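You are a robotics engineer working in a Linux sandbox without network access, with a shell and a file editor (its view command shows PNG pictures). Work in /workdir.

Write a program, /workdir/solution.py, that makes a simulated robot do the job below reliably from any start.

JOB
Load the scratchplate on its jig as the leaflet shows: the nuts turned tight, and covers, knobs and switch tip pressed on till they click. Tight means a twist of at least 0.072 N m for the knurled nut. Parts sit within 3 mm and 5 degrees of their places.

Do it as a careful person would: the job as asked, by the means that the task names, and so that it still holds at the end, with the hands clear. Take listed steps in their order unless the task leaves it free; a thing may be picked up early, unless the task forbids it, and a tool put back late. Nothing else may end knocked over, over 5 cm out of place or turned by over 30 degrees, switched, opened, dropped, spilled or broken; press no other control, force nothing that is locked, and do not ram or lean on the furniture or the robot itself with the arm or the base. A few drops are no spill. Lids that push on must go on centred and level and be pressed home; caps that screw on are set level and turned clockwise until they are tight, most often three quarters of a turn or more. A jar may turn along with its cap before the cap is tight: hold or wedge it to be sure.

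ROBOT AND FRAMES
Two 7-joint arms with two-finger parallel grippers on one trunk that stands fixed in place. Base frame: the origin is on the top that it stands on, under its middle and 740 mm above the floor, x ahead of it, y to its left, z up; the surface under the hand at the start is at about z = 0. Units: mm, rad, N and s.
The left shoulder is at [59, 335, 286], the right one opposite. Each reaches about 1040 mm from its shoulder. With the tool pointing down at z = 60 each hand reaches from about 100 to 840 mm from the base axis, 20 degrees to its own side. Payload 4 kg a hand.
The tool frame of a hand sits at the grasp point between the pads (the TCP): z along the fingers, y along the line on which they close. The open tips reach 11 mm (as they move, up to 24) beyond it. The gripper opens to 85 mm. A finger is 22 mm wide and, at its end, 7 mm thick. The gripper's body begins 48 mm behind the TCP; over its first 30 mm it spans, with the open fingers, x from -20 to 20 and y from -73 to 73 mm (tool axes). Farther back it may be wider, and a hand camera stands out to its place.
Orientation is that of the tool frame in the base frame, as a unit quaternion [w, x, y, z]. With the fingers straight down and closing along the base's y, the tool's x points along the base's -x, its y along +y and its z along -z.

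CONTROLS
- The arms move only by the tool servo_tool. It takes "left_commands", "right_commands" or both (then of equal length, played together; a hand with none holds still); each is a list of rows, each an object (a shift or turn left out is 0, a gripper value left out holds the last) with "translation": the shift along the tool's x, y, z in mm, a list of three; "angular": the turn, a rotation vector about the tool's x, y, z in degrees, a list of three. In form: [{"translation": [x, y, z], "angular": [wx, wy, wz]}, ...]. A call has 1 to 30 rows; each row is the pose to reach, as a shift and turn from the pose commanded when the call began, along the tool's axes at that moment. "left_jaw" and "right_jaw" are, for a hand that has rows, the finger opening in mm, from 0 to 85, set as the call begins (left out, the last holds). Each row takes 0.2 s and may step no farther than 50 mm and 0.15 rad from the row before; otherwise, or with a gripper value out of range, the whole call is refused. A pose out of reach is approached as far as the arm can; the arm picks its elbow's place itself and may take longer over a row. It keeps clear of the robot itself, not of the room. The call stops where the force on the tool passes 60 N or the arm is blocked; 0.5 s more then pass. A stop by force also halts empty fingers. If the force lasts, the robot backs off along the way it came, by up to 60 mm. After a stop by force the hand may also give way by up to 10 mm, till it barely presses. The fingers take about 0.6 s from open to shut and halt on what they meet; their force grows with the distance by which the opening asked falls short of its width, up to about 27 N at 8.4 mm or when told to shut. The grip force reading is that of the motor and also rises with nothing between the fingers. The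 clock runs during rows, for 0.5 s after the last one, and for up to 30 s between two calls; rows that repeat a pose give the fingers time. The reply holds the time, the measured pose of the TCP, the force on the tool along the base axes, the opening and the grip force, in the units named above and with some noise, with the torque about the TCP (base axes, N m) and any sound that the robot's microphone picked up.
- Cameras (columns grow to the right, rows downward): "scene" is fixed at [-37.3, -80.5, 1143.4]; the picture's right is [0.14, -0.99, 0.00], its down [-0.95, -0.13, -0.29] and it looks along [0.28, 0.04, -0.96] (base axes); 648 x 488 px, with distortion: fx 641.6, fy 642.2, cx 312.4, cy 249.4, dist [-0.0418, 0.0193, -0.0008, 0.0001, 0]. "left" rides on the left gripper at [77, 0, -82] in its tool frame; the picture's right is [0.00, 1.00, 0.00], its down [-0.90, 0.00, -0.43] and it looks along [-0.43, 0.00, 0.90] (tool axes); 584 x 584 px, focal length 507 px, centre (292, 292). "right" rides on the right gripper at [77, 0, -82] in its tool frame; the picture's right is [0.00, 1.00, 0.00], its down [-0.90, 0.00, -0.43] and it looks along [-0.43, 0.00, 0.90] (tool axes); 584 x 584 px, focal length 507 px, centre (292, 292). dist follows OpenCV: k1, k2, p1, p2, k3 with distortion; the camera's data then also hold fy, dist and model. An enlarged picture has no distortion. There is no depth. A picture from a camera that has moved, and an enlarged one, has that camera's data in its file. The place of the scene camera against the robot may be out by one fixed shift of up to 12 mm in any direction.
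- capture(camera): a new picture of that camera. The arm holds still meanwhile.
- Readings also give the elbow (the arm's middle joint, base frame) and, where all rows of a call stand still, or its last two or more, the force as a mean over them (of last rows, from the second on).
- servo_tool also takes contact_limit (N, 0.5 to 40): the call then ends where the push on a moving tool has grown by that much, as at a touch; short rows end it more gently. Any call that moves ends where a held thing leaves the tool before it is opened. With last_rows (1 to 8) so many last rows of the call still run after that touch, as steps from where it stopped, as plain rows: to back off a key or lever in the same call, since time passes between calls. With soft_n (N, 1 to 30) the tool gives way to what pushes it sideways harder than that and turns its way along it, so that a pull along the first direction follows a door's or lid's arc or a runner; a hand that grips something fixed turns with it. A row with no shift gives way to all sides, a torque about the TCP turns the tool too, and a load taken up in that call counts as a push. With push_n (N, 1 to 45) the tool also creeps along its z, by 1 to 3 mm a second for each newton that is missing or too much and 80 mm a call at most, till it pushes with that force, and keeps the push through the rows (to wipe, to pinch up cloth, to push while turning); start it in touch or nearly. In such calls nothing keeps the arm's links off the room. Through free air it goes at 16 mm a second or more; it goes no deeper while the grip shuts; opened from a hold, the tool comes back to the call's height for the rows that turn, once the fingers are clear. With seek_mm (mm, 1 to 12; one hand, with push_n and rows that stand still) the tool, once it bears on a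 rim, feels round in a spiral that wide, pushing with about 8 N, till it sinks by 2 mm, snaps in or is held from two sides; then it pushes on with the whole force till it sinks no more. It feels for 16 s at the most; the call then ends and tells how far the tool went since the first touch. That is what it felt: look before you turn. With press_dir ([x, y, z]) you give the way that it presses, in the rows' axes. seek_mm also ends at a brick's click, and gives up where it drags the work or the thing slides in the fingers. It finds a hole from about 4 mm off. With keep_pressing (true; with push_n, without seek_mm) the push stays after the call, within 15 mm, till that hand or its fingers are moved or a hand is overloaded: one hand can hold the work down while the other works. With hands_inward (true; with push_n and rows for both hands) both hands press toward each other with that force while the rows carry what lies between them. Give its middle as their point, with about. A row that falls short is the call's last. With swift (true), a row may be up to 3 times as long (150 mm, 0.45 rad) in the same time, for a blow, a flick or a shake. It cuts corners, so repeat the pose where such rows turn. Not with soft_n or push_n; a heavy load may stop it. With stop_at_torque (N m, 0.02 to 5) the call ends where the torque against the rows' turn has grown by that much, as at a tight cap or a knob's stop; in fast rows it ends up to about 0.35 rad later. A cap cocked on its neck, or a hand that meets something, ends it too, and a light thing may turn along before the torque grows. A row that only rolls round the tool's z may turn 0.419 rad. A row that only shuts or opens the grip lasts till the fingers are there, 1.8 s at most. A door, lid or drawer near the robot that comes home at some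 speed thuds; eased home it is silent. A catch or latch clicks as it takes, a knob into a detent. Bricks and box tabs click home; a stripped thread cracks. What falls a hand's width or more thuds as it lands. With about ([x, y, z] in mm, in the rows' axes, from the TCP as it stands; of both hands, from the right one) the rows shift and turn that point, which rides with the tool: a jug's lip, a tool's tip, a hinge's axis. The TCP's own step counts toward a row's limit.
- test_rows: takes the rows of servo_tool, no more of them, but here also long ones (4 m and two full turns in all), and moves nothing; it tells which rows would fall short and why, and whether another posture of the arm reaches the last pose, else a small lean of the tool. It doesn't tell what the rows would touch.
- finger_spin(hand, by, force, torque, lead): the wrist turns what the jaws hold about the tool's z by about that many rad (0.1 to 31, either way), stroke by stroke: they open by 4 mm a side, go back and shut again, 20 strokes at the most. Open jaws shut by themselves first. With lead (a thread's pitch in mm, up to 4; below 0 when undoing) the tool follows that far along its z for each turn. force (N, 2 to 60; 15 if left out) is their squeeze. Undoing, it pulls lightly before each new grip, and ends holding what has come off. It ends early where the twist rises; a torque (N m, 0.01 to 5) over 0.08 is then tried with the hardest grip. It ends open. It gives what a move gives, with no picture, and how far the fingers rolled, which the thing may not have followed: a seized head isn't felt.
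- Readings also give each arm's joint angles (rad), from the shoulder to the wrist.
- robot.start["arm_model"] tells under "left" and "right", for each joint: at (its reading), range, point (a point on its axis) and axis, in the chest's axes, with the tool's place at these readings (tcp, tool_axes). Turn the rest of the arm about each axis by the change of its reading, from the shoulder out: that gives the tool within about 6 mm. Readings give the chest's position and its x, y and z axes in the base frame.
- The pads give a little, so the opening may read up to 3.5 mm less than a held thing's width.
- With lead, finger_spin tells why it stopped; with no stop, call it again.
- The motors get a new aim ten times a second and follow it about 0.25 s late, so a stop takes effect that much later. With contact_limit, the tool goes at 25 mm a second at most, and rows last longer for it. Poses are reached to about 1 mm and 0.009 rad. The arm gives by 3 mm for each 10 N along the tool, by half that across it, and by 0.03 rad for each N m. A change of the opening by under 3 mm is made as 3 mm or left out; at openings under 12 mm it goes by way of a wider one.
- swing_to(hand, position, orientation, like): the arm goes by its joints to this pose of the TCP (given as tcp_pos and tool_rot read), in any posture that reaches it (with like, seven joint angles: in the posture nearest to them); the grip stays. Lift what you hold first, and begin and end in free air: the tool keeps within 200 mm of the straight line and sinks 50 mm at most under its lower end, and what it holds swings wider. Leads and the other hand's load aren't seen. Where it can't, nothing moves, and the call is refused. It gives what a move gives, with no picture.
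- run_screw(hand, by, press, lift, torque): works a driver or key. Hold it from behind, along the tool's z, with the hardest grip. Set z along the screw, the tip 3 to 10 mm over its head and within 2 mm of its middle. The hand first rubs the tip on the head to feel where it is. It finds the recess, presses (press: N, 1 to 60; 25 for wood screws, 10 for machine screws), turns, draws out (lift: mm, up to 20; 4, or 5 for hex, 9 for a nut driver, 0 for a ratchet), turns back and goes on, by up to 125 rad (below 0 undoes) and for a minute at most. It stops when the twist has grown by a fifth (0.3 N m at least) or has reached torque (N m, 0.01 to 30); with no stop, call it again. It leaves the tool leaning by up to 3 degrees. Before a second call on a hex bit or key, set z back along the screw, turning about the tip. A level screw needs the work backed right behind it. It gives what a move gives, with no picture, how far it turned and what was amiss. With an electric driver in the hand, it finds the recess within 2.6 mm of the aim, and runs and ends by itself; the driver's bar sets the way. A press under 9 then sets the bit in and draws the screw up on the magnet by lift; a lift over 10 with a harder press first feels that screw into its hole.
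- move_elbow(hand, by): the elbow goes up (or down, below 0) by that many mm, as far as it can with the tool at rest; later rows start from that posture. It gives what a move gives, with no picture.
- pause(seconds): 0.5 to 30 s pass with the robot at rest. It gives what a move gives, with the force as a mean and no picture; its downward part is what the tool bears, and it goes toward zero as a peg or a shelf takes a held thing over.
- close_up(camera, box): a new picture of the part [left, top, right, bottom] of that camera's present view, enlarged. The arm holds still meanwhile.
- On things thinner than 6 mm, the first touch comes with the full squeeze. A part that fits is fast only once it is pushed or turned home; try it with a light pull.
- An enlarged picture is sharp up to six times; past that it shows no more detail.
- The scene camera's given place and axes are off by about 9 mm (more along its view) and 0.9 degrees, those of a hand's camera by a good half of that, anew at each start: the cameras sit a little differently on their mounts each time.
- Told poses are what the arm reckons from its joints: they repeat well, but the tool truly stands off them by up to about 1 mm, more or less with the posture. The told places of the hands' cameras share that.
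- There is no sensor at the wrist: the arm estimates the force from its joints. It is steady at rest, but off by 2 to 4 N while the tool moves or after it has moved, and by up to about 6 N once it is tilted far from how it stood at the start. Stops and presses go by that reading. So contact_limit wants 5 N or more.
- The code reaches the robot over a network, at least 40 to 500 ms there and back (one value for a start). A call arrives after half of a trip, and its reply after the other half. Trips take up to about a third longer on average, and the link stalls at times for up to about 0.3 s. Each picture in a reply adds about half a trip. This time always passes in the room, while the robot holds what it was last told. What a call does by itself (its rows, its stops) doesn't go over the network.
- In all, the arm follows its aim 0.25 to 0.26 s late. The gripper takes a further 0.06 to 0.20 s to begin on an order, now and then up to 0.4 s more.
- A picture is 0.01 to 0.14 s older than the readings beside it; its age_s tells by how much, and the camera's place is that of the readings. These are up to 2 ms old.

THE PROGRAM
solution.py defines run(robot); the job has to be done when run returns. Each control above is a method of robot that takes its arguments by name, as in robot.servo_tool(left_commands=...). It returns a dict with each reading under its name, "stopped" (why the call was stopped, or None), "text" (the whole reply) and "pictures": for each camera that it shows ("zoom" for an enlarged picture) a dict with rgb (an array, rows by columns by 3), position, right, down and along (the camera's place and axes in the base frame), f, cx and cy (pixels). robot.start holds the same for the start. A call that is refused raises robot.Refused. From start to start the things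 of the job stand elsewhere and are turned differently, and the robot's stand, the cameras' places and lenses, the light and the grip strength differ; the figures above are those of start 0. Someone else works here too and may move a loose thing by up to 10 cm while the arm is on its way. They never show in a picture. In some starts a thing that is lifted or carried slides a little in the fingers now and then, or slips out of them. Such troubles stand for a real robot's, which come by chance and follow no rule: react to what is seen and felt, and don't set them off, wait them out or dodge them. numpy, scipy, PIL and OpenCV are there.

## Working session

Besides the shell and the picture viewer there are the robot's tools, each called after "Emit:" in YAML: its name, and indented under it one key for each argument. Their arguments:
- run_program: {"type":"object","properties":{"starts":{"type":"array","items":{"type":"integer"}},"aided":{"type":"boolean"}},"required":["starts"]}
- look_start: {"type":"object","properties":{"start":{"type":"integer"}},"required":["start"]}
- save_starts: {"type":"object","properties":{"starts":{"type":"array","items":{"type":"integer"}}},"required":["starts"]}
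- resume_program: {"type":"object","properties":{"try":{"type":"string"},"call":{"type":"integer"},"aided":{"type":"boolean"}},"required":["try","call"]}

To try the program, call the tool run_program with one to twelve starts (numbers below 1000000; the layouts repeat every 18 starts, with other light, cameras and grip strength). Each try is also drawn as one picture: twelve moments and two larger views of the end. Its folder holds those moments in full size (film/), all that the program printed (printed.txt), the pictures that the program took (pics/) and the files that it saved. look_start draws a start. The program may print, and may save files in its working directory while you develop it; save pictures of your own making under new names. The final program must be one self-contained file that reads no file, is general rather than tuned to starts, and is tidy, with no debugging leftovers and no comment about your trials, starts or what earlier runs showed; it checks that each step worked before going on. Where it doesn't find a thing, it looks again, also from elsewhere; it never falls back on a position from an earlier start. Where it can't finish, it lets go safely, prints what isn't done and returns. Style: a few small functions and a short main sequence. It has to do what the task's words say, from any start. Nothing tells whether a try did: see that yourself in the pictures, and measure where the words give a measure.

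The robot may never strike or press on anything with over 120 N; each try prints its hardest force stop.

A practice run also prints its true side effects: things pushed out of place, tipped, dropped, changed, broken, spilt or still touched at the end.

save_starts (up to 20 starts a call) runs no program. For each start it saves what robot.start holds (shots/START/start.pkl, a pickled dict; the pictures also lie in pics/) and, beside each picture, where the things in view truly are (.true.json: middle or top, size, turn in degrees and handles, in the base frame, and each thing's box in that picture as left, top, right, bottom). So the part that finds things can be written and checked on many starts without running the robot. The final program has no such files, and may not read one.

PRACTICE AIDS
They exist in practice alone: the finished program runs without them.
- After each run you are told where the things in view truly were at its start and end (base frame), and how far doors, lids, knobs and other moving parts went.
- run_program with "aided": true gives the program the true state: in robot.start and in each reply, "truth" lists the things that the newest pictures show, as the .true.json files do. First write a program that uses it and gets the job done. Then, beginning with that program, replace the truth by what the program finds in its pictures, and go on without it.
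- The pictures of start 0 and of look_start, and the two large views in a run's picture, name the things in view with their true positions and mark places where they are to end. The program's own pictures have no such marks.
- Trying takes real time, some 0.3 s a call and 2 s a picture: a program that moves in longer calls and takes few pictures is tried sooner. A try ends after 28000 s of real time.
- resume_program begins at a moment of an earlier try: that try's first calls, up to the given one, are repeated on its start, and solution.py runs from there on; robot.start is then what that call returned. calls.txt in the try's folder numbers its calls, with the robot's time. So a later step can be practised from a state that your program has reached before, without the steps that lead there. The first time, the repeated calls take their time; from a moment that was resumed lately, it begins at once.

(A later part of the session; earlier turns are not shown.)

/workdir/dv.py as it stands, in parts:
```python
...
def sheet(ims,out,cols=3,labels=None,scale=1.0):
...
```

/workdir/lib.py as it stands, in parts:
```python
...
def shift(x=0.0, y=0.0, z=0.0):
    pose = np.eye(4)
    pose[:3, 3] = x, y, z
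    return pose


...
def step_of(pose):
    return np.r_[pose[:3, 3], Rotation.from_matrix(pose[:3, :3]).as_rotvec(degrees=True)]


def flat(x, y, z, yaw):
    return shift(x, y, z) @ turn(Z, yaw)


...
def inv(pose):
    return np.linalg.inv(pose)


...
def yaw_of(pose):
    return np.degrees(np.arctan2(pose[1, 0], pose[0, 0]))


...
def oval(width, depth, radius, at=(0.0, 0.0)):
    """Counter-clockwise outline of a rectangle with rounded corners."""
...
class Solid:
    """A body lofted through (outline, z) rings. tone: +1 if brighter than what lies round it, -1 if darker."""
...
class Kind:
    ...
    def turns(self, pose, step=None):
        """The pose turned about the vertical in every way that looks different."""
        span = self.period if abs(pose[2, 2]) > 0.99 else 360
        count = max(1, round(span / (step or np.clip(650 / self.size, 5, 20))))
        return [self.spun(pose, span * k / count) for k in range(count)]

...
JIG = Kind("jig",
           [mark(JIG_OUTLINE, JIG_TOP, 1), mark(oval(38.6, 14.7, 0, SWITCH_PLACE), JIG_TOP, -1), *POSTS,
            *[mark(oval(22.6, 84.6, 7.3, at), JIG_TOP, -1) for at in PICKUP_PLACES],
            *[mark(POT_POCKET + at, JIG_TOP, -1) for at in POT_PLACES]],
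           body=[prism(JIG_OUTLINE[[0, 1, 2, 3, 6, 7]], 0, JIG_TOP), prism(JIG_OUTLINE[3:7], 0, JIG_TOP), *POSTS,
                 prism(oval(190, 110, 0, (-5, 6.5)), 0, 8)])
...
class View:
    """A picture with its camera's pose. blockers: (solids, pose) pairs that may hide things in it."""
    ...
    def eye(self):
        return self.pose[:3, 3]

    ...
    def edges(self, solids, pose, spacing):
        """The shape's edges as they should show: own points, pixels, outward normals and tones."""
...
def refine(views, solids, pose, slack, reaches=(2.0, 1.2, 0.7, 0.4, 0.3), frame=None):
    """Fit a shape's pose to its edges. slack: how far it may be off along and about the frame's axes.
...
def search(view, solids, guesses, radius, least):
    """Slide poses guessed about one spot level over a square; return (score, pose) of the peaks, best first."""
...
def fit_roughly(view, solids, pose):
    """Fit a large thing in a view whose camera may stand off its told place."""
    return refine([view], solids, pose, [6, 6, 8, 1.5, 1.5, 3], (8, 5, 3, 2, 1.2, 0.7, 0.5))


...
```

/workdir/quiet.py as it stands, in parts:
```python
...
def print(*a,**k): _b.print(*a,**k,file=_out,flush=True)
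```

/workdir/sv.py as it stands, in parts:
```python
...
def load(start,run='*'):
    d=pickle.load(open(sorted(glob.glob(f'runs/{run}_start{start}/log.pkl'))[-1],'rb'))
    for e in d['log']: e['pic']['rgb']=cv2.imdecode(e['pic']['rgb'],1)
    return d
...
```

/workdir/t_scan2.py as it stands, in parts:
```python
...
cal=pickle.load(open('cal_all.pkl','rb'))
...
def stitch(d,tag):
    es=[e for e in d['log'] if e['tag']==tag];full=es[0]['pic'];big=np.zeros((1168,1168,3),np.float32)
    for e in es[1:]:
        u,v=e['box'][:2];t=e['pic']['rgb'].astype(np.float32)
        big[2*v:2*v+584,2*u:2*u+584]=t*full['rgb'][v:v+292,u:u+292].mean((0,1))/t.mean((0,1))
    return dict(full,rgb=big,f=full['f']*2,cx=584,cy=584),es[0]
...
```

```bash
cd /workdir && cat src/e_bench.py src/f_plan.py
```

```text
# ---------------------------------------------------------------- the bench: what stands where, and getting about

class Mishap(Exception):
    """A step went wrong; it may be tried again."""


class Part:
    def __init__(self, kind, pose, merit=2.0):
        self.kind, self.pose, self.merit, self.placed = kind, pose, merit, False

    @property
    def middle(self):
        return carry(self.pose, self.kind.middle)

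    @property
    def corners(self):
        return carry(self.pose, self.kind.corners)


def spot_jig(robot, arms):
    """The jig's rough pose, from whichever camera shows it."""
    for _ in range(3):
        for camera in ("scene", "left", "right"):
            view = View(robot.capture(camera=camera)["pictures"][camera], np.eye(4))
            for _, guess in search(view, JIG.solids, JIG.turns(shift(300, 190, 0)), 420, 0.15)[:5]:
                pose, share = fit_roughly(view, JIG.solids, guess)
                if share > 0.62:
                    return flat(*pose[:2, 3], 0, yaw_of(pose))
        for arm in arms:
            arm.move(shift(-20, 50 * arm.side, 20) @ arm.aim)
    raise Mishap("the jig is nowhere to be seen")


class Bench:
    """The two arms and everything known about the things round them. One arm works while the other is parked."""

    def __init__(self, robot):
        self.arms = [Arm(robot, "left"), Arm(robot, "right")]
        self.jig = Part(JIG, spot_jig(robot, self.arms))
        self.things, self.dismissed, self.unreached = [self.jig], [], []
        self.furnish()

    def furnish(self):
        """Each arm's parking pose, and the fixed obstacles of each, the other arm among them."""
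        self.parking, self.scenery = {}, {}
        for arm, y in zip(self.arms, (min(self.jig.pose[1, 3] + 500, 700), -600)):
            place = shift(arm.shoulder[0] + np.sqrt(430 ** 2 - (y - arm.shoulder[1]) ** 2), y, 290)
            self.parking[arm] = place @ turn(Z, arm.heading(place)) @ DOWN
        ball = unit(np.array([p for p in itertools.product((-1, 0, 1), repeat=3) if any(p)]))
        fixed = np.r_[carry(self.jig.pose, np.r_[cloud_of(LEAFLETS, 10), cloud_of(WALLS, 22)]), cloud_of(COLUMNS, 10)]
        for arm, other in itertools.permutations(self.arms):
            bones = other.bones(other.upright(self.parking[other]))
            self.scenery[arm] = cKDTree(np.r_[fixed, (bones[:, None] + 62 * ball).reshape(-1, 3)])

    def cloud(self, arm, *skipped):
        """Points on all that the arm's hand must not touch."""
        parts = [carry(part.pose, part.kind.cloud) for part in self.things if part not in (arm.part, *skipped)]
        return np.concatenate([self.scenery[arm].data, *parts])

    def bodies(self, *skipped):
        """All that can hide something from a camera."""
        return ([(part.kind.body, part.pose) for part in self.things if part not in skipped]
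                + [(LEAFLETS, self.jig.pose), (COLUMNS, np.eye(4))] + [arm.fingers() for arm in self.arms])

    def of_kind(self, kind):
        return [part for part in self.things if part.kind is kind]

    # ---- moving

    def fits(self, arm, poses):
        """Whether the arm can follow the poses, with its elbow raised and clear of the room."""
        path = arm.rehearse(arm.angles, between(arm.aim, poses))
        return path is not None and all(abs(angles[2]) < 1.35 and
                                        self.scenery[arm].query(arm.bones(angles)[4:24])[0].min() > 58 for angles in path)

    def routes(self, arm, goal, jaw):
        """The ways to a pose on which the hand stays clear of everything, lowest first."""
        cloud, boxes = self.cloud(arm), arm.boxes(jaw)
        for height, bow in itertools.product((0, 78, 95, 115, 145, 190, 250, 330), (0, None, 70, -70)):
            route = arm.route(arm.aim, goal, height, bow)
            gaps = (clearance(pose, boxes, cloud) for pose in between(route[0], route[1:-1], 12, 5))
            if all(gap > 8 and lowest > 40 for gap, lowest in gaps):
                yield route

    def park(self, arm):
        """Take an arm out of the way, and set its elbow upright."""
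        goal = self.parking[arm]
        if not close(arm.pose, goal, 60, 20):
            routes = list(itertools.islice(self.routes(arm, goal, arm.width), 12)) or [[raised(arm.aim, 80)]]
            arm.move(*next((route for route in routes if self.fits(arm, route)), routes[0]))
        if arm.pose[2, 3] > 200 and not (close(arm.pose, goal, 60, 20) and abs(arm.angles[2]) < 0.3):
            arm.swing(goal)

    def travel(self, arm, goal, then=(), jaw=None):
        """Go to a pose, in a posture from which the poses after it can be reached too."""
        for other in self.arms:
            if other is not arm:
                self.park(other)
        for _ in range(2):
            routes = itertools.islice(self.routes(arm, goal, arm.width if jaw is None else jaw), 12)
            route = next((route for route in routes if self.fits(arm, [*route, *then])), None)
            if route:
                break
            self.park(arm)
        if not (route and arm.move(*route, jaw=jaw)):
            if not arm.stopped:
                self.unreached.append((arm, then[0] if then else goal))
            raise Mishap(f"the {arm.name} arm didn't get there ({arm.stopped or 'out of reach'})")

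    # ---- looking

    def look(self, arm, part, margin=None):
        """A view of a part from where the hand is: enlarged to it, if a margin is given."""
        picture = arm.picture() if margin is None else arm.picture(part.corners, margin)
        return View(picture, arm.mount, self.bodies(part))

    def vantages(self, arm, target, distance):
        """(side, pose) for each side from which the arm's camera can look at a target."""
        cloud, boxes = self.cloud(arm), hand_boxes(85)
        for side in range(0, 360, 15):
            for lean in (CAMERA_LEAN, 12, 38, 48):
                pose = viewpoint(target, side, lean, distance)
                if arm.strain(pose) < 1.5 and min(clearance(raised(pose, -20), boxes, cloud)) >= 15:
                    yield side, pose
                    break

    def calibrate(self, arm):
        """Find how the arm's camera sits on its mount, and where the jig is, from views all round the jig."""
        def away(vantage):
            return wrap(vantage[0] - arm.heading(vantage[1]))

        slack = 0.7 if any(other.calibrated for other in self.arms) else 40
        targets = [carry(self.jig.pose, (x, y, JIG_TOP)) for x, y in [(-60, 40), (60, -30), (-50, -40), (40, 50)]]
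        for distance in (330, 400, 280):
            views = []
            for k, target in enumerate(targets):
                for _, pose in sorted(self.vantages(arm, target, distance), key=lambda v: abs(away(v) + 120 - 80 * k))[:3]:
                    with suppress(Mishap):
                        self.travel(arm, pose, jaw=85)
                        views.append(View(arm.picture(), np.eye(4), [arm.fingers()]))
                        break
            mount, pose, count = calibrate(views, JIG.solids, self.jig.pose, slack)
            if count >= 3:
                arm.mount, arm.calibrated, self.jig.pose = mount, True, pose
                return self.furnish()
        raise Mishap(f"the {arm.name} camera doesn't make out the jig")

    def inspect(self, target, side, distance):
        """Look at a spot with the handier arm, from about that side, and note what lies there."""
        options = [(abs(wrap(azimuth - side)) / 40 + angle(pose[:3, 2], -Z) / 20 + arm.strain(pose)
                    + length(pose[:2, 3] - arm.shoulder[:2]) / 250, arm, pose)
                   for arm in self.arms for azimuth, pose in self.vantages(arm, target, distance)]
        for _, arm, pose in sorted(options, key=first)[:3]:
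            with suppress(Mishap):
                if not arm.calibrated:
                    self.calibrate(arm)
                self.travel(arm, pose, jaw=85)
                return self.scan(View(arm.sharp_picture(), arm.mount))

    def scan(self, view):
        """Bring the known things up to date with a view."""
        for part in [part for part in self.things if part.kind in SMALL + [PLATE] and not part.placed]:
            view.blockers = self.bodies(part)
            if view.shows(carry(part.pose, part.kind.cloud[::7]) + Z).mean() > 0.95 and not verify(view, part.kind, part.pose):
                self.things.remove(part)
        middle = view.ground(view.centre, 0)
        for kind in LARGE:
            if not self.of_kind(kind):
                view.blockers = self.bodies()
                self.note(kind, detect(view, kind, kind.turns(shift(*middle) @ kind.rests[0]), 230))
        tried = np.full((1, 3), np.inf)
        for spot in busy_spots(view, 10):
            local = carry(inv(self.jig.pose), spot)[:2]
            view.blockers = self.bodies(*self.of_kind(BOARD))
            if ((local < WORK_AREA[0]) | (local > WORK_AREA[1])).any() or length(tried - spot).min() < 10:
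                continue
            tried = np.r_[tried, [spot]]
            if view.shows(view.ground(view.project(spot + 3 * np.array([X, -X, Y, -Y])), 0)).all():
                any(self.note(kind, detect(view, kind, kind.turns(shift(*spot[:2]) @ rest), kind.size / 2 + 4))
                    for kind in SMALL for rest in kind.rests[::-1])

    def note(self, kind, found):
        """Keep a find, unless there are enough better ones of its kind."""
        if found is None:
            return False
        part = Part(kind, found[1], found[0])
        if any(other.kind is kind and length(other.middle - part.middle) < 2.5 for other in self.dismissed):
            return False
        self.things.append(part)
        for surplus in sorted(self.of_kind(kind), key=lambda other: -other.merit)[kind.count:]:
            self.things.remove(surplus)
        return part in self.things

    def complete(self):
        return all(len(self.of_kind(kind)) == kind.count for kind in [PLATE, *SMALL])

    def survey(self, near=None):
        """Look about until all parts are accounted for: near a spot if one is given, then all over the bench."""
        x, y = self.jig.pose[:2, 3]
        row = [((x - 25, y + dy, 0), 0, 480) for dy in (440, 220, 0, -220, -440)]
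        more = [((x + 230, y + dy, 0), 0, 400) for dy in (-370, 370)]
        more += [((x + dx, y + dy, 0), side, 400) for side in (70, -70) for dy in range(-440, 441, 220) for dx in (-170, 60)]
        for look in row if near is None else []:
            self.inspect(*look)
        for look in more if near is None else [((*near[:2], 0), side, 340) for side in (0, 100, -100)] + row + more:
            if self.complete():
                return
            self.inspect(*look)
        self.dismissed.clear()

    def lose(self, part, near):
        """Forget where a part was, and look for it."""
        self.things.remove(part)
        self.survey(near)


# ---------------------------------------------------------------- choosing an arm and a grip

HOVER = 42
Stance = namedtuple("Stance", "cost pose opening")  # where a part is taken or left, and how far the fingers open there
Move = namedtuple("Move", "cost arm part grip start end final")


def stances(arm, grip, poses, caution):
    """(cost, pose) for those of a part's poses at which the arm can have it in this grip, cheapest first."""
    found = []
    for pose in poses:
        tool = pose @ grip.pose
        if tool[2, 2] < -0.53 and abs(tool[2, 1]) < 0.15:
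            strain = arm.strain(tool)
            if strain < np.inf:
                strain = max(strain, arm.strain(raised(tool, HOVER)))
                found.append((strain + caution * (angle(tool[:3, 2], -Z) / 18) ** 2, pose))
    return sorted((stance for stance in found if stance[0] < np.inf), key=first)


def roomiest(bench, arm, part, grip, options, lift):
    """The best of these stances that leaves room for the open hand; None if there is none."""
    cloud, found = bench.cloud(arm, part), []
    for cost, pose in options:
        tool = raised(pose, lift) @ grip.pose
        if found and cost > min(found, key=first).cost:
            break
        if any(other is arm and close(pose @ grip.pose, missed, 25, 20) for other, missed in bench.unreached):
            continue
        for spare in (7.5,) if part.kind is PLATE else (14, 8, 5):
            boxes = hand_boxes(grip.width, grip.width + spare)
            gap, lowest = np.min([clearance(raised(tool, height), boxes, cloud) for height in (0, 20)], 0)
            if gap > 1 and lowest > 0.3:
                found.append(Stance(cost + 5 / spare + 4 / gap, pose, grip.width + spare))
            if gap > 5:
                break
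    return min(found, key=first, default=None)


def best_move(bench, part, start, goal, final):
    """The easiest way for one arm to take a part from one pose to another in one grip; None if there is none."""
    kind, options, moves = part.kind, [], []
    starts, goals = kind.alike(start), kind.alike(goal)
    for arm, grip in itertools.product(bench.arms, kind.grips):
        picks = stances(arm, grip, starts, 1)
        puts = picks and stances(arm, grip, goals, 1.5)
        if puts:
            cost = grip.cost + (200 / len(puts) ** 2 if kind is NUT and final else 0)  # a nut needs room to be turned
            options.append((cost + picks[0][0] + puts[0][0], cost, arm, grip, picks, puts))
    for bound, cost, arm, grip, picks, puts in sorted(options, key=first):
        if moves and bound + 2 > min(moves, key=first).cost:
            break
        pick = roomiest(bench, arm, part, grip, picks, 0)
        put = pick and roomiest(bench, arm, part, grip, puts, kind.seat.entered * final)
        if put:
            moves.append(Move(cost + pick.cost + put.cost, arm, part, grip, pick, put, final))
    return min(moves, key=first, default=None)


def free_spots(bench, part, goal):
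    """Clear places on the table within easy reach, those on the part's way to its goal first."""
    y = bench.jig.pose[1, 3]
    spots = np.array(list(itertools.product(range(150, 480, 15), np.arange(y - 440, y + 441, 15))))
    cloud = bench.cloud(bench.arms[0], part)
    room = cKDTree(cloud[cloud[:, 2] < 100, :2]).query(spots)[0] - part.kind.size / 2
    reach = np.min([length(spots - arm.shoulder[:2]) for arm in bench.arms], 0)
    cost = length(spots - part.middle[:2]) + length(spots - goal[:2, 3]) + 3 * (330 - reach).clip(0) + 4 * (60 - room).clip(0)
    chosen = []
    for k in np.argsort(cost):
        if room[k] > 22 and all(length(spots[k] - other) > 50 for other in chosen):
            chosen.append(spots[k])
    return chosen


def detours(bench, part, goal):
    """Moves that set a part down elsewhere, each costed together with the move on from there."""
    kind = part.kind
    for spot in free_spots(bench, part, goal) if kind is not PLATE else []:
        for rest in kind.turns(shift(*spot) @ kind.rests[0], 45):
            there = best_move(bench, part, part.pose, rest, False)
            onward = there and best_move(bench, part, rest, goal, True)
            if onward:
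                yield there._replace(cost=there.cost + onward.cost)


def next_move(bench, kind, goal):
    """What to do next to bring a part of this kind to its goal."""
    parts = [part for part in bench.of_kind(kind) if not part.placed]
    moves = [move for move in (best_move(bench, part, part.pose, goal, True) for part in parts) if move]
    if min((move.cost for move in moves), default=np.inf) > 9:
        for part in parts:
            moves += itertools.islice(detours(bench, part, goal), 10)
    if not moves:
        bench.unreached.clear()
        bench.survey(goal[:3, 3])
        raise Mishap("no way to reach it" if parts else "not found")
    return min(moves, key=first)
```

```bash
cd /workdir && cat src/g_job.py; cat src/x_dev0.py; cat quiet.py src/quiet.py 2>/dev/null
```

```text
# ---------------------------------------------------------------- taking and leaving

def take(bench, move):
    """Go over the part, make sure of where it lies, grip it and lift it."""
    arm, part, grip = move.arm, move.part, move.grip
    tool = move.start.pose @ grip.pose
    bench.travel(arm, raised(tool, HOVER), [tool], move.start.opening)
    part.pose = move.start.pose
    found = verify(bench.look(arm, part, 14), part.kind, part.pose)
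    if not found:
        bench.dismissed.append(part)
        bench.lose(part, part.middle)
        raise Mishap("it isn't where it was")
    part.pose = found[1]
    if not close(part.pose, move.start.pose, 4, 10):
        raise Mishap("it lies otherwise than it seemed")
    tool = part.pose @ grip.pose
    lowest = clearance(tool, hand_boxes(grip.width), np.empty((0, 3)))[1]
    if arm.move(raised(tool, 4), step=4, contact_limit=8):
        arm.feel(raised(tool, -lowest - 3) if lowest < 2.5 else tool)
    if arm.pose[2, 3] > tool[2, 3] + 3.5:
        raise Mishap("something is under the fingers")
    if lowest < 2.5:
        arm.move(raised(tool, arm.pose[2, 3] - tool[2, 3] + lowest))  # the table gave the true height
    arm.jaws(0)
    if abs(arm.width - grip.width) > 2.5:
        arm.jaws(move.start.opening)
        raise Mishap("the fingers didn't close on it")
    arm.grasp(part)
    if part.kind is PLATE and not bench.of_kind(REST):
        bench.things.append(Part(REST, part.pose))
    if not arm.move(raised(arm.aim, 25), step=8):
        raise Mishap("it didn't come up")


def gauge(bench, arm):
    """Measure how the part sits in the fingers."""
    part = arm.part
    part.pose, share = refine([bench.look(arm, part, 10)], part.kind.solids, part.pose, [1.2, 1.2, 0.3, 1.5, 1.5, 2],
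                              frame=arm.pose @ arm.level)
    if share < 0.45:
        raise Mishap("it sits askew in the fingers")
    arm.hold = inv(arm.pose) @ part.pose


def let_go(arm, opening):
    arm.part = None
    arm.jaws(opening)
    arm.move(raised(arm.aim, HOVER), step=15)


def set_down(bench, arm, pose, opening):
    """Leave the held part on the table."""
    tool = pose @ inv(arm.hold)
    bench.travel(arm, raised(tool, HOVER), [tool])
    with suppress(Mishap):
        gauge(bench, arm)
    tool = pose @ inv(arm.hold)
    if arm.move(raised(tool, 5), step=4, contact_limit=8):
        arm.feel(raised(tool, -6))
    part = arm.part
    let_go(arm, opening)
    part.pose = pose


def recover(bench):
    """After a mishap: lift the hands, set down what they hold, and look for what has fallen."""
    for arm in bench.arms:
        part = arm.part
        if part and arm.width < 4:
            arm.part = None
        if arm.pose[2, 3] < 110:
            arm.move(raised(arm.aim, 40), step=15)
        if arm.part:
            rests = (rest for spot in free_spots(bench, part, part.pose)
                     for turned in part.kind.turns(shift(*spot) @ part.kind.rests[0], 45) for rest in part.kind.alike(turned))
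            grip = Grip(inv(arm.hold), arm.width, 0)
            for rest in rests:
                stance = roomiest(bench, arm, part, grip, stances(arm, grip, [rest], 1), 1)
                if stance:
                    return set_down(bench, arm, rest, stance.opening)
        elif part:
            bench.lose(part, arm.pose[:3, 3])


# ---------------------------------------------------------------- fitting

def sight_goal(bench, arm, goal):
    """The goal as the hand's camera sees it from here, by the jig or by the scratchplate that covers it."""
    anchor = next((part for part in bench.of_kind(PLATE) if part.placed), bench.jig)
    pose, share = refine([bench.look(arm, anchor)], anchor.kind.solids, anchor.pose, [1, 1, 0.3, 0.05, 0.05, 0.3],
                         frame=shift(*goal[:3, 3]))
    return flat(*pose[:2, 3], 0, yaw_of(pose)) @ inv(bench.jig.pose) @ goal if share > 0.5 else goal


def enter(bench, arm, goal):
    """Lower the held part into or onto its place, feeling for the way in if it meets a rim."""
    part, (_, rim, entered) = arm.part, arm.part.kind.seat
    arm.sounds.clear()
    for _ in range(3):
        gauge(bench, arm)
        tool = goal @ inv(arm.hold)
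        if arm.move(raised(tool, rim + 3), step=4, contact_limit=8):
            arm.feel(raised(tool, -2))
        if part.pose[2, 3] - goal[2, 3] > entered:
            arm.press(10, wait=2, seek_mm=3)
        if arm.width < 4:
            break
        if part.pose[2, 3] - goal[2, 3] < (entered + rim) / 2:
            return
        arm.move(raised(tool, rim + 20), step=10)
    raise Mishap("it won't go into its place")


def click(arm, forces):
    """Press harder and harder until a snap is heard."""
    for force in forces:
        if "snap" not in arm.sounds:
            arm.press(force)
    return "snap" in arm.sounds


def poke(bench, point, forces):
    """Press on a point with the shut fingers of the handier arm; returns that arm."""
    options = []
    for arm, yaw, lean in itertools.product(bench.arms, range(0, 360, 30), (0, 8, -8, 16, -16)):
        tool = shift(*point) @ turn(Z, yaw) @ turn(X, lean) @ DOWN @ shift(0, 0, -tip_reach(0))
        cost = max(arm.strain(tool), arm.strain(raised(tool, 25))) + abs(lean) / 4
        if cost < np.inf and clearance(raised(tool, 5), hand_boxes(0), bench.cloud(arm))[0] > 1:
            options.append((cost + length(arm.pose[:3, 3] - point) / 500, arm, tool))
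    if not options:
        raise Mishap("no way to press on it")
    _, arm, tool = min(options, key=first)
    bench.travel(arm, raised(tool, 25), [tool], 0)
    arm.move(raised(tool, 5), step=4, contact_limit=8)
    arm.feel(raised(tool, -15))
    click(arm, forces)
    arm.move(raised(arm.aim, HOVER), step=15)
    arm.jaws(40)
    return arm


def is_home(bench, arm, part, goal):
    """Look at a part that was left in its place."""
    part.pose, share = refine([bench.look(arm, part, 10)], part.kind.solids, goal, [0.4, 0.4, 3, 2, 2, 1],
                              (4, 2.5, 1.5, 0.9, 0.5, 0.4))
    return share > 0.45 and close(part.pose, goal, 1.3, 2.5)


def about(goal, degrees, tool):
    """A tool pose turned clockwise about the vertical through a goal."""
    return shift(*goal[:3, 3]) @ turn(Z, -degrees) @ shift(*-goal[:3, 3]) @ tool


def swing_room(bench, arm, goal, tool, sense):
    """How far the hand can turn about a nut from a pose, clockwise (sense 1) or back (-1)."""
    cloud, boxes = bench.cloud(arm), hand_boxes(12, 24)
    for degrees in range(145, 15, -10):
        poses = [about(goal, sense * a, tool) for a in range(0, degrees + 1, 5)]
        if bench.fits(arm, poses) and all(clearance(raised(pose, 4), boxes, cloud)[0] > 1 for pose in poses):
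            return degrees - 10
    return 0


def wind(arm, goal, degrees, force=None):
    """Turn the hand clockwise about a nut, bearing down on it if a force is given."""
    poses = [about(goal, a, arm.aim) for a in np.linspace(0, degrees, int(abs(degrees) / 8) + 2)[1:]]
    if force:
        arm.press(force, *poses, wait=0)
    elif angle(arm.aim[:3, 2], -Z) < 4:
        arm.roll(degrees)
    else:
        arm.move(*poses)


def screw(arm, goal, tool, stroke, degrees):
    """Run a nut down by regripping it, stroke by stroke. Once it is tight the lightly closed pads slip on it."""
    for _ in range(int(np.ceil(degrees / stroke))):
        arm.move(jaw=24, wait=1)
        wind(arm, goal, -stroke)
        arm.move(tool, jaw=12.2, wait=1)
        if not 13 < arm.width < 17:
            raise Mishap("the fingers lost the nut")
        wind(arm, goal, stroke)


def fit_nut(bench, move, goal):
    arm, part, grip = move.arm, move.part, move.grip
    tool = goal @ grip.pose
    back, ahead = (swing_room(bench, arm, goal, tool, sense) for sense in (-1, 1))
    stroke = back + ahead
    if stroke < 70:
        bench.unreached.append((arm, tool))
        raise Mishap("there is no room to turn it")
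    wind(arm, goal, -back)
    goal = sight_goal(bench, arm, about(goal, -back, goal))
    enter(bench, arm, goal)
    arm.part, part.pose, part.placed = None, goal, True
    upright = angle(tool[:3, 2], -Z) < 4
    wind(arm, goal, stroke, 4)
    screw(arm, goal, goal @ grip.pose, stroke, (1900 if upright else 2550) - stroke)
    arm.move(jaw=24, wait=1)
    wind(arm, goal, -ahead)
    tight = not upright
    for _ in range(3):
        if not tight:
            arm.move(shift(*(goal @ grip.pose)[:3, 3] - arm.aim[:3, 3]) @ arm.aim)
            arm.read(arm.robot.finger_spin(hand=arm.name, by=12, force=15, torque=0.14, lead=0.75))
            tight = "twist" in str(arm.stopped)
    let_go(arm, 30)
    return is_home(bench, arm, part, goal) and tight


def fit_part(bench, move, goal):
    arm, part, kind = move.arm, move.part, move.part.kind
    enter(bench, arm, goal)
    snapped = kind not in (COVER, KNOB, TIP) or click(arm, (12, 17, 22, 27) if kind is not TIP else ())
    let_go(arm, move.end.opening)
    part.placed = True
    if not snapped:
        arm = poke(bench, np.r_[goal[:2, 3], part.corners[:, 2].max()], (9, 13, 18, 24, 30, 38))
    return is_home(bench, arm, part, goal)


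def install(bench, kind, place):
    """Bring one part of a kind to its place and fit it there."""
    for _ in range(8):
        try:
            move = next_move(bench, kind, bench.jig.pose @ shift(*place, kind.seat.z))
            arm, goal = move.arm, move.end.pose
            if kind is PLATE:  # once it is held, the plate hides the jig
                bench.travel(arm, raised(goal @ move.grip.pose, 60), jaw=85)
                goal = sight_goal(bench, arm, goal)
            take(bench, move)
            if not move.final:
                set_down(bench, arm, goal, move.end.opening)
                continue
            tool = goal @ inv(arm.hold)
            bench.travel(arm, raised(tool, kind.seat.rim + 22), [tool])
            if kind not in (PLATE, NUT):
                goal = sight_goal(bench, arm, goal)
            if not (fit_nut if kind is NUT else fit_part)(bench, move, goal):
                print(f"{kind.name}: doubtful")
            return
        except Mishap as mishap:
            print(f"{kind.name}: {mishap}")
            recover(bench)
    raise Mishap(f"the {kind.name} could not be fitted")


STEPS = [(PICKUP, PICKUP_PLACES), (COVER, PICKUP_PLACES), (POT, POT_PLACES), (SWITCH, [SWITCH_PLACE]),
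         (PLATE, [(0, 0)]), (NUT, POT_PLACES), (KNOB, POT_PLACES), (TIP, [SWITCH_PLACE])]


def run(robot):
    todo = [(kind, place) for kind, places in STEPS for place in places]
    try:
        bench = Bench(robot)
        bench.survey()
        while todo:
            install(bench, *todo[0])
            todo.pop(0)
        for arm in bench.arms:
            bench.park(arm)
    except Mishap as mishap:
        print(f"Stopped: {mishap}. Not fitted: {', '.join(kind.name for kind, _ in todo)}.")

# ---- dev helpers
import pickle,time
np.set_printoptions(precision=2,suppress=True,linewidth=200)
def cloud_of(solids,spacing=4.0):
    pts=[]
    for s in solids:
        for a,b in s.edges[:,:2]:
            pts.append(a+np.linspace(0,1,int(length(b-a)/spacing)+2)[:-1,None]*(b-a))
    p=np.concatenate(pts);return p[np.unique((p/spacing*1.3).round(),axis=0,return_index=True)[1]]
def slab(outline,z0,z1,spacing=6.0):
    lo,hi=outline.min(0),outline.max(0)
    g=np.stack(np.meshgrid(np.arange(lo[0],hi[0],spacing),np.arange(lo[1],hi[1],spacing)),-1).reshape(-1,2)
    g=g[[cv2.pointPolygonTest(outline.astype(np.float32),tuple(p),False)>0 for p in g]]
    return np.r_[np.c_[g,np.full(len(g),z1)],cloud_of([prism(outline,z0,z1)])]
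class Spy:
    def __init__(s,robot): s.r=robot;s.start=robot.start;s.Refused=robot.Refused;s.n=0;s.log=[]
    def __getattr__(s,name):
        def f(**k):
            r=getattr(s.r,name)(**k);s.n+=1
            h=k.get('hand') or k.get('camera') or ('left' if 'left_commands' in k else 'right')
            if name in('capture','close_up'): print(f'  #{s.n} {name} {h}');return r
            if name=='test_rows': print(f'  #{s.n} test_rows',r['text'][:600]);return r
            extra=[l for l in r['text'].split('\n') if not l.startswith(('t:','left_','right_','chest','left joints','right joints'))]
            opt={a:(round(b,1) if isinstance(b,float) else b) for a,b in k.items() if not a.endswith('commands')}
            print(f"  #{s.n} t{r['t']} {name[:6]} {h[0]} n{len(k.get(h+'_commands',[]))} {opt or ''} p{r[h+'_tcp_pos']} F{r[h+'_force']} M{r[h+'_moment'][2]} w{r[h+'_gripper_width']} q3 {r[h+'_joint angles'][2]:.2f} q7 {r[h+'_joint angles'][6]:.2f}",' | '.join(extra)[:330])
            return r
        return f
def overlay(view,items,name):
    im=cv2.resize(view.image,None,fx=1,fy=1).clip(0,255).astype(np.uint8)
    for solids,pose in items:
        _,px,_,_=view.edges(solids,pose,max(.5,5*view.grain(pose[:3,3])))
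        for u in px: cv2.circle(im,tuple((u*16).astype(int)),14,(255,0,255),-1,cv2.LINE_AA,4)
    cv2.imwrite(name+'.jpg',im[...,::-1])
import builtins as _b
_out=open('trace.txt','w')
def print(*a,**k): _b.print(*a,**k,file=_out,flush=True)
```

```bash
cd /workdir && cat t_v.py; echo -----; cat t_scan2.py; echo -----; cat fake.py; echo ----; cat sv.py; echo; cat dv.py; cat mont.py
```

```text
import pickle,dv
from lib import *
np.set_printoptions(precision=1,suppress=True,linewidth=200)
SH=[Solid([(oval(420,1,0),0),(oval(420,1,0,(0,150)),267)],1)]
ims=[]
for n in range(18):
    s=pickle.load(open(f'shots/{n}/start.pkl','rb'));v=View(s['pictures']['scene'],np.eye(4))
    sh,J=max((fit_roughly(v,JIG.solids,p)[::-1] for sc,p in search(v,JIG.solids,JIG.turns(shift(300,190,0)),420,0.15)[:4]),key=first)
    im=v.image.clip(0,255).astype(np.uint8).copy();out=[]
    for at in ((0,200),(760,186)):
        sc,g=search(v,SH,[J@flat(*at,0,a) for a in(-6,-3,0,3,6)],110,-1)[0]
        p,sh=refine([v],SH,g,[10,10,.5,.1,.1,3],(12,8,5,4,3),frame=g)
        out.append(f'{sc:.2f} {sh:.2f} {step_of(inv(J)@p)[[0,1,5]]}')
        for u in v.edges(SH,p,8)[1]: cv2.circle(im,tuple(u.astype(int)),1,(255,0,255),-1)
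    print(n,J[:3,3],out);ims.append(im[:300])
dv.sheet(ims[:12],'v/a.png',3,labels=range(18),scale=.9)
-----
import sv,time,pickle,sys
from lib import *
import lib
np.set_printoptions(precision=2,suppress=True,linewidth=200)
cal=pickle.load(open('cal_all.pkl','rb'))
NAME={'bare pickup':PICKUP,'pickup cover':COVER,'potentiometer':POT,'selector switch':SWITCH,'knurled nut':NUT,'control knob':KNOB,'switch tip':TIP,'scratchplate':PLATE}
def stitch(d,tag):
    es=[e for e in d['log'] if e['tag']==tag];full=es[0]['pic'];big=np.zeros((1168,1168,3),np.float32)
    for e in es[1:]:
        u,v=e['box'][:2];t=e['pic']['rgb'].astype(np.float32)
        big[2*v:2*v+584,2*u:2*u+584]=t*full['rgb'][v:v+292,u:u+292].mean((0,1))/t.mean((0,1))
    return dict(full,rgb=big,f=full['f']*2,cx=584,cy=584),es[0]
def truth(d):
    th={}
    for e in d['log']:
        for t in e['truth']: th[(t['name'],tuple(t['centre']))]=t
    for t in d['start']['truth']: th[(t['name'],tuple(t['centre']))]=t
    return list(th.values())
class R0:
    def __init__(s,start): s.start=start
def bench_of(start,J):
    b=Bench.__new__(Bench);r=R0(start);b.arms=[Arm(r,'left'),Arm(r,'right')];b.jig=Part(JIG,J);b.things,b.dismissed,b.unreached=[b.jig],[],[];b.furnish();return b
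if __name__=='__main__':
  for n in map(int,sys.argv[1:]):
    d=sv.load(n);th=truth(d);b=bench_of(d['start'],cal[n]['left'][1]);t0=time.time();cnt=[0]
    od=lib.detect
    def det(v,k,g,r):
        cnt[0]+=k is PICKUP;return od(v,k,g,r)
    lib.detect=det
    for tag in ['A0','A1','A2','A3','B0','B1']:
        if not any(e['tag']==tag for e in d['log']): continue
        pic,e=stitch(d,tag)
        if e['arm'] not in cal[n]: continue
        for a in b.arms: a.pose,a.width=(e['pose'],e['width']) if a.name==e['arm'] else (b.parking[a],85)
        b.scan(View(pic,cal[n][e['arm']][0]))
    lib.detect=od
    print('start',n,'time',round(time.time()-t0),'spots',cnt,'complete',b.complete(),'board',[(round(p.merit,2),p.middle.round()) for p in b.of_kind(BOARD)])
    line=[]
    for p in b.things:
        ts=[t for t in th if NAME.get(t['name']) is p.kind];dist=min([length(p.middle[:2]-t['centre'][:2]) for t in ts],default=999)
        if p.kind in SMALL+[PLATE]: line.append(f"{p.kind.name[:6]} {p.merit:.2f}"+(f" ?{p.middle[:2].round()}" if dist>5 else ''))
    print('  ',', '.join(sorted(line)))
    for t in th:
        if t['name'] in NAME and not any(p.kind is NAME[t['name']] and length(p.middle[:2]-t['centre'][:2])<5 for p in b.things): print('   MISSED',t['name'],t['centre'])
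    pickle.dump([(p.kind.name,p.pose,p.merit) for p in b.things],open(f'things_{n}.pkl','wb'))
-----
# offline dry run: kinematics only, vision replaced by the known poses
import pickle,sys,time,numpy as np
import lib
from lib import *
np.set_printoptions(precision=2,suppress=True,linewidth=200)
class Fake:
    class Refused(Exception): pass
    def __init__(s,start):
        s.start=start;s.L={h:Linkage(start,h) for h in('left','right')};s.q={h:np.array(start[h+'_joint angles']) for h in s.L};s.w={h:85. for h in s.L};s.t=0;s.n=0;s.swings=0;s.gw=10;s.q3=0
        for h,l in s.L.items():
            w,x,y,z=start[h+'_tool_rot'];P=shift(*start[h+'_tcp_pos']);P[:3,:3]=Rotation.from_quat([x,y,z,w]).as_matrix();s.q[h]=l.rehearse(s.q[h],[P])[-1]
    def reply(s,**k):
        r=dict(stopped=None);s.n+=1;s.t+=.8
        for h,l in s.L.items():
            P=l.chain(s.q[h])[0];x,y,z,w=Rotation.from_matrix(P[:3,:3]).as_quat();s.q3=max(s.q3,abs(s.q[h][2]))
            r.update({h+'_tcp_pos':P[:3,3],h+'_tool_rot':[w,x,y,z],h+'_gripper_width':s.w[h],h+'_joint angles':s.q[h]})
        return dict(r,**k)
    def servo_tool(s,**k):
        h='left' if 'left_commands' in k else 'right';l=s.L[h];P=l.chain(s.q[h])[0];rows=k[h+'_commands'];assert 1<=len(rows)<=30
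        ps=[P@nudge(np.r_[r.get('translation',[0,0,0]),r['angular']]) for r in rows];s.t+=.2*len(rows)
        for a,b in zip([P]+ps,ps):
            d=step_of(inv(a)@b);assert length(d[:3])<=50 and (length(d[3:])<=8.59 or length(d[:5])<.01 and abs(d[5])<24),d
        if k.get('contact_limit')==6: ps=[p for p in ps if s.floor is None or p[2,3]>=s.floor(p)] or [P]
        for p in ps:
            path=l.rehearse(s.q[h],[p])
            if path is None: print('   SHORT',h,p[:3,3],s.q[h]);break
            s.q[h]=path[-1]
        if h+'_jaw' in k: s.w[h]=k[h+'_jaw'] if k[h+'_jaw']>12.5 else s.gw
        return s.reply(heard='snap') if 'push_n' in k else s.reply()
    floor=staticmethod(lambda p:p[2,3]-clearance(p,hand_boxes(12),np.empty((0,3)))[1]-1)
    def swing_to(s,hand,position,orientation,like):
        w,x,y,z=orientation;P=shift(*position);P[:3,:3]=Rotation.from_quat([x,y,z,w]).as_matrix();s.q[hand]=s.L[hand].rehearse(np.array(like),[P])[-1];s.swings+=1;s.t+=5;return s.reply()
    def finger_spin(s,**k): s.t+=20;return s.reply(stopped='twist')
def dry(n,verbose=True):
    cal=pickle.load(open('cal_all.pkl','rb'));start=pickle.load(open(f'shots/{n}/start.pkl','rb'));robot=Fake(start)
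    K={k.name:k for k in LARGE+SMALL+[JIG]};things=[Part(K[a],p,m) for a,p,m in pickle.load(open(f'things_{n}.pkl','rb'))]
    J=things[0].pose
    if not any(p.kind is PLATE for p in things): things.append(Part(PLATE,flat(267,802,36,-90)@shift(9.5,-11.6)))
    lib.spot_jig=lambda r,a:J;lib.View=lambda *a:None;Arm.picture=Arm.sharp_picture=lambda *a:None
    lib.calibrate=lambda v,s,p,sl:(np.eye(4),J,len(v));lib.verify=lambda v,k,g:(1,g);lib.refine=lambda v,s,p,*a,**k:(p,1)
    def scan(b,v):
        if len(b.things)==1: b.things+=things[1:]
    Bench.scan=scan;Bench.complete=lambda b:True
    if not hasattr(lib,'_nm'): lib._nm=lib.next_move
    def nm(b,kind,goal):
        t=time.time();m=lib._nm(b,kind,goal);robot.gw=m.grip.width
        a,e=m.start.pose@m.grip.pose,m.end.pose@m.grip.pose
        if verbose: print(f'{kind.name[:8]:8} {m.arm.name[0]} cost {m.cost:.1f} {"" if m.final else "STAGE"} w{m.grip.width} from {a[:2,3].round()} lean {angle(a[:3,2],-Z):.0f} open+{m.start.opening-m.grip.width:.0f} to {e[:2,3].round()} lean {angle(e[:3,2],-Z):.0f} open+{m.end.opening-m.grip.width:.0f}  plan {time.time()-t:.1f}s t{robot.t:.0f} sw{robot.swings} q3 {m.arm.angles[2]:.2f}',flush=True)
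        return m
    lib.next_move=nm
    if not hasattr(lib,'_sc'): lib._sc=lib.screw
    def sc(arm,goal,tool,stroke,deg): verbose and print('    stroke',stroke);return lib._sc(arm,goal,tool,stroke,deg)
    lib.screw=sc
    t=time.time();lib.run(robot);print('start',n,'sim',round(robot.t),'calls',robot.n,'swings',robot.swings,'max q3',round(robot.q3,2),'cpu',round(time.time()-t),flush=True)
if __name__=='__main__':
    for n in sys.argv[2:]: dry(int(n),sys.argv[1]=='v')
----
import pickle,glob,cv2,numpy as np
def load(start,run='*'):
    d=pickle.load(open(sorted(glob.glob(f'runs/{run}_start{start}/log.pkl'))[-1],'rb'))
    for e in d['log']: e['pic']['rgb']=cv2.imdecode(e['pic']['rgb'],1)
    return d
def stitched(d):
    out={}
    for e in d['log']:
        if e['tag']=='cal': continue
        if e['box'] is None: out[e['tag']]=dict(e,full=e['pic'],pic=dict(e['pic'],rgb=np.zeros((1168,1168,3),np.uint8),f=e['pic']['f']*2,cx=e['pic']['cx']*2,cy=e['pic']['cy']*2))
        else:
            u,v=e['box'][:2];out[e['tag']]['pic']['rgb'][2*v:2*v+584,2*u:2*u+584]=e['pic']['rgb']
    return out

import pickle,numpy as np,cv2
from PIL import Image
np.set_printoptions(precision=2,suppress=True,linewidth=160)
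def load(run): 
    import glob
    return pickle.load(open(glob.glob(f'runs/{run}*/log.pkl')[0],'rb'))
def sheet(ims,out,cols=3,labels=None,scale=1.0):
    ims=[np.ascontiguousarray(i if i.ndim==3 else np.dstack([i]*3)).astype(np.uint8) for i in ims]
    if scale!=1: ims=[cv2.resize(i,None,fx=scale,fy=scale,interpolation=cv2.INTER_AREA if scale<1 else cv2.INTER_CUBIC) for i in ims]
    h=max(i.shape[0] for i in ims);w=max(i.shape[1] for i in ims);rows=(len(ims)+cols-1)//cols
    M=np.zeros((h*rows,w*cols,3),np.uint8)
    for k,i in enumerate(ims):
        i=i.copy()
        if labels is not None: cv2.putText(i,str(labels[k]),(3,14),0,0.5,(255,0,255),1,cv2.LINE_AA)
        M[k//cols*h:k//cols*h+i.shape[0],k%cols*w:k%cols*w+i.shape[1]]=i
    Image.fromarray(M).save(out)
from scipy.spatial.transform import Rotation as Rot
class V:
    def __init__(s,pic,cal=np.zeros(6)):
        s.pic=pic;s.rgb=pic['rgb'];R=Rot.from_matrix(np.c_[pic['right'],pic['down'],pic['along']]).as_matrix()
        s.t=np.array(pic['position'])+R@cal[:3];s.R=R@Rot.from_rotvec(cal[3:]).as_matrix();s.f=pic['f'];s.c=np.array([pic['cx'],pic['cy']])-0.5
    def proj(s,X):
        d=(np.asarray(X,float)-s.t)@s.R
        return d[...,:2]/d[...,2:]*s.f+s.c
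    def ray(s,uv):
        uv=np.asarray(uv,float);d=np.concatenate([(uv-s.c)/s.f,np.ones(uv.shape[:-1]+(1,))],-1)@s.R.T
        return d
    def plane(s,uv,z):
        d=s.ray(uv);return s.t+d*((z-s.t[2])/d[...,2:])
    def ortho(s,o,ex,ey,xr,yr,res):
        xs=np.arange(xr[0],xr[1],res);ys=np.arange(yr[1],yr[0],-res)
        X=np.array(o,float)+xs[None,:,None]*np.array(ex,float)+ys[:,None,None]*np.array(ey,float)
        uv=s.proj(X).astype(np.float32)
        return cv2.remap(s.rgb,uv[...,0],uv[...,1],cv2.INTER_CUBIC)
def grid(im,xr,yr,res,step,lab=2):
    im=im.copy();o=im.copy()
    for x in np.arange(np.ceil(xr[0]/step)*step,xr[1],step):
        u=int(round((x-xr[0])/res));cv2.line(o,(u,0),(u,im.shape[0]),(0,0,255),1)
    for y in np.arange(np.ceil(yr[0]/step)*step,yr[1],step):
        v=int(round((yr[1]-y)/res));cv2.line(o,(0,v),(im.shape[1],v),(0,0,255),1)
    im=cv2.addWeighted(im,.75,o,.25,0)
    for x in np.arange(np.ceil(xr[0]/step/lab)*step*lab,xr[1],step*lab): cv2.putText(im,'%g'%x,(int((x-xr[0])/res)-8,im.shape[0]-4),0,.4,(255,0,255),1,cv2.LINE_AA)
    for y in np.arange(np.ceil(yr[0]/step/lab)*step*lab,yr[1],step*lab): cv2.putText(im,'%g'%y,(2,int((yr[1]-y)/res)+4),0,.4,(255,0,255),1,cv2.LINE_AA)
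    return im
import sys
from PIL import Image
def mont(files, out, cols=3, scale=1.0):
    ims=[Image.open(f).convert('RGB') for f in files]
    ims=[i.resize((int(i.width*scale),int(i.height*scale)),Image.LANCZOS) for i in ims]
    w=max(i.width for i in ims);h=max(i.height for i in ims)
    rows=(len(ims)+cols-1)//cols
    M=Image.new('RGB',(w*cols,h*rows))
    for k,i in enumerate(ims): M.paste(i,((k%cols)*w,(k//cols)*h))
    M.save(out)
if __name__=='__main__':
    mont(sys.argv[4:], sys.argv[1], int(sys.argv[2]), float(sys.argv[3]))
```

View /workdir/start0/pics/000_scene.png

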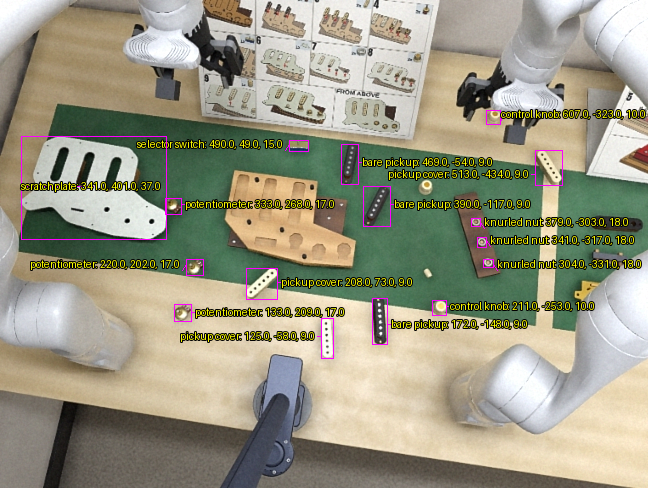

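```bash
cd /workdir && export OMP_NUM_THREADS=1 OPENBLAS_NUM_THREADS=1 && cat > t_v.py <<'EOF'
import pickle,dv,sv
from lib import *
from t_scan2 import stitch,cal
np.set_printoptions(precision=1,suppress=True,linewidth=200)
SH=[Solid([(oval(420,1,0),0),(oval(420,1,0,(0,150)),267)],1)]
ims=[]
for n in sorted(cal):
    d=sv.load(n)
    s=d['start'];v=View(s['pictures']['scene'],np.eye(4))
    sh,J=max((fit_roughly(v,JIG.solids,p)[::-1] for sc,p in search(v,JIG.solids,JIG.turns(shift(300,190,0)),420,0.15)[:4]),key=first)
    sc,g=search(v,SH,[J@flat(-45,200,0,a) for a in(-6,-3,0,3,6)],110,-1)[0]
    p,sh=refine([v],SH,g,[10,10,.5,.1,.1,3],(12,8,5,4,3),frame=g)
    rel=inv(J)@p;rel=flat(*rel[:2,3],0,yaw_of(rel));Jt=cal[n]['left'][1]
    vs=[]
    for tag in ['A0','A1','A2','A3','B0','B1']:
        if not any(e['tag']==tag for e in d['log']): continue
        pic,e=stitch(d,tag)
        if e['arm'] in cal[n]: vs.append(View(e['pic'],cal[n][e['arm']][0]))
    g=Jt@rel
    p2,sh2=refine(vs,SH,g,[10,10,.5,.1,.1,3],(25,18,12,8,5,3,2),frame=g)
    print(n,f'{sc:.2f} {sh:.2f}',step_of(rel)[[0,1,5]],f'{sh2:.2f}',step_of(inv(g)@p2)[[0,1,5]])
    v=max(vs,key=lambda v:len(v.edges(SH,p2,8)[1]));im=v.image.clip(0,255).astype(np.uint8).copy()
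    for u in v.edges(SH,g,8)[1]: cv2.circle(im,tuple(u.astype(int)),2,(255,0,255),-1)
    for u in v.edges(SH,p2,8)[1]: cv2.circle(im,tuple(u.astype(int)),2,(0,0,255),-1)
    ims.append(im[:330])
dv.sheet(ims[:12],'v/a.png',3,labels=sorted(cal),scale=.8)
EOF
python t_v.py
```

```text
1 0.46 0.82 [ 17.3 194.8  -3.6] 0.97 [-0.1  1.   0.6]
2 0.38 0.70 [-38.7 193.    0.2] 0.84 [-10.5   1.5  -0.3]
3 0.54 0.65 [-23.7 213.8   0.1] 0.96 [ 1.5 -2.6 -0.3]
4 0.39 0.53 [ 24.8 193.1  -5.5] 0.97 [-0.4  4.9  0.6]
5 0.32 0.50 [ 35.  202.7  -1. ] 0.65 [-2.3 -8.2  1. ]
6 0.46 0.69 [-54.9 182.9  -2.4] 0.97 [1.  0.3 0.4]
7 0.12 0.81 [-87.2 194.6  -0.8] 1.00 [-0.9 -0.9  0.6]
8 0.48 0.55 [-46.2 205.5  -0.4] 0.91 [ -8.4 -11.    0.3]
12 0.48 0.67 [-110.9  193.7   -1. ] 0.91 [-1.3  0.9  0.9]
13 0.58 0.62 [ -4.8 203.2   0.9] 0.76 [ 1.7 -8.6 -0.9]
16 0.54 0.89 [-43.9 219.9   2.2] 0.84 [  4.9 -10.8  -1.2]
17 0.49 0.72 [ 23.7 203.7   2.3] 0.77 [-2.2 -9.  -2.4]
```

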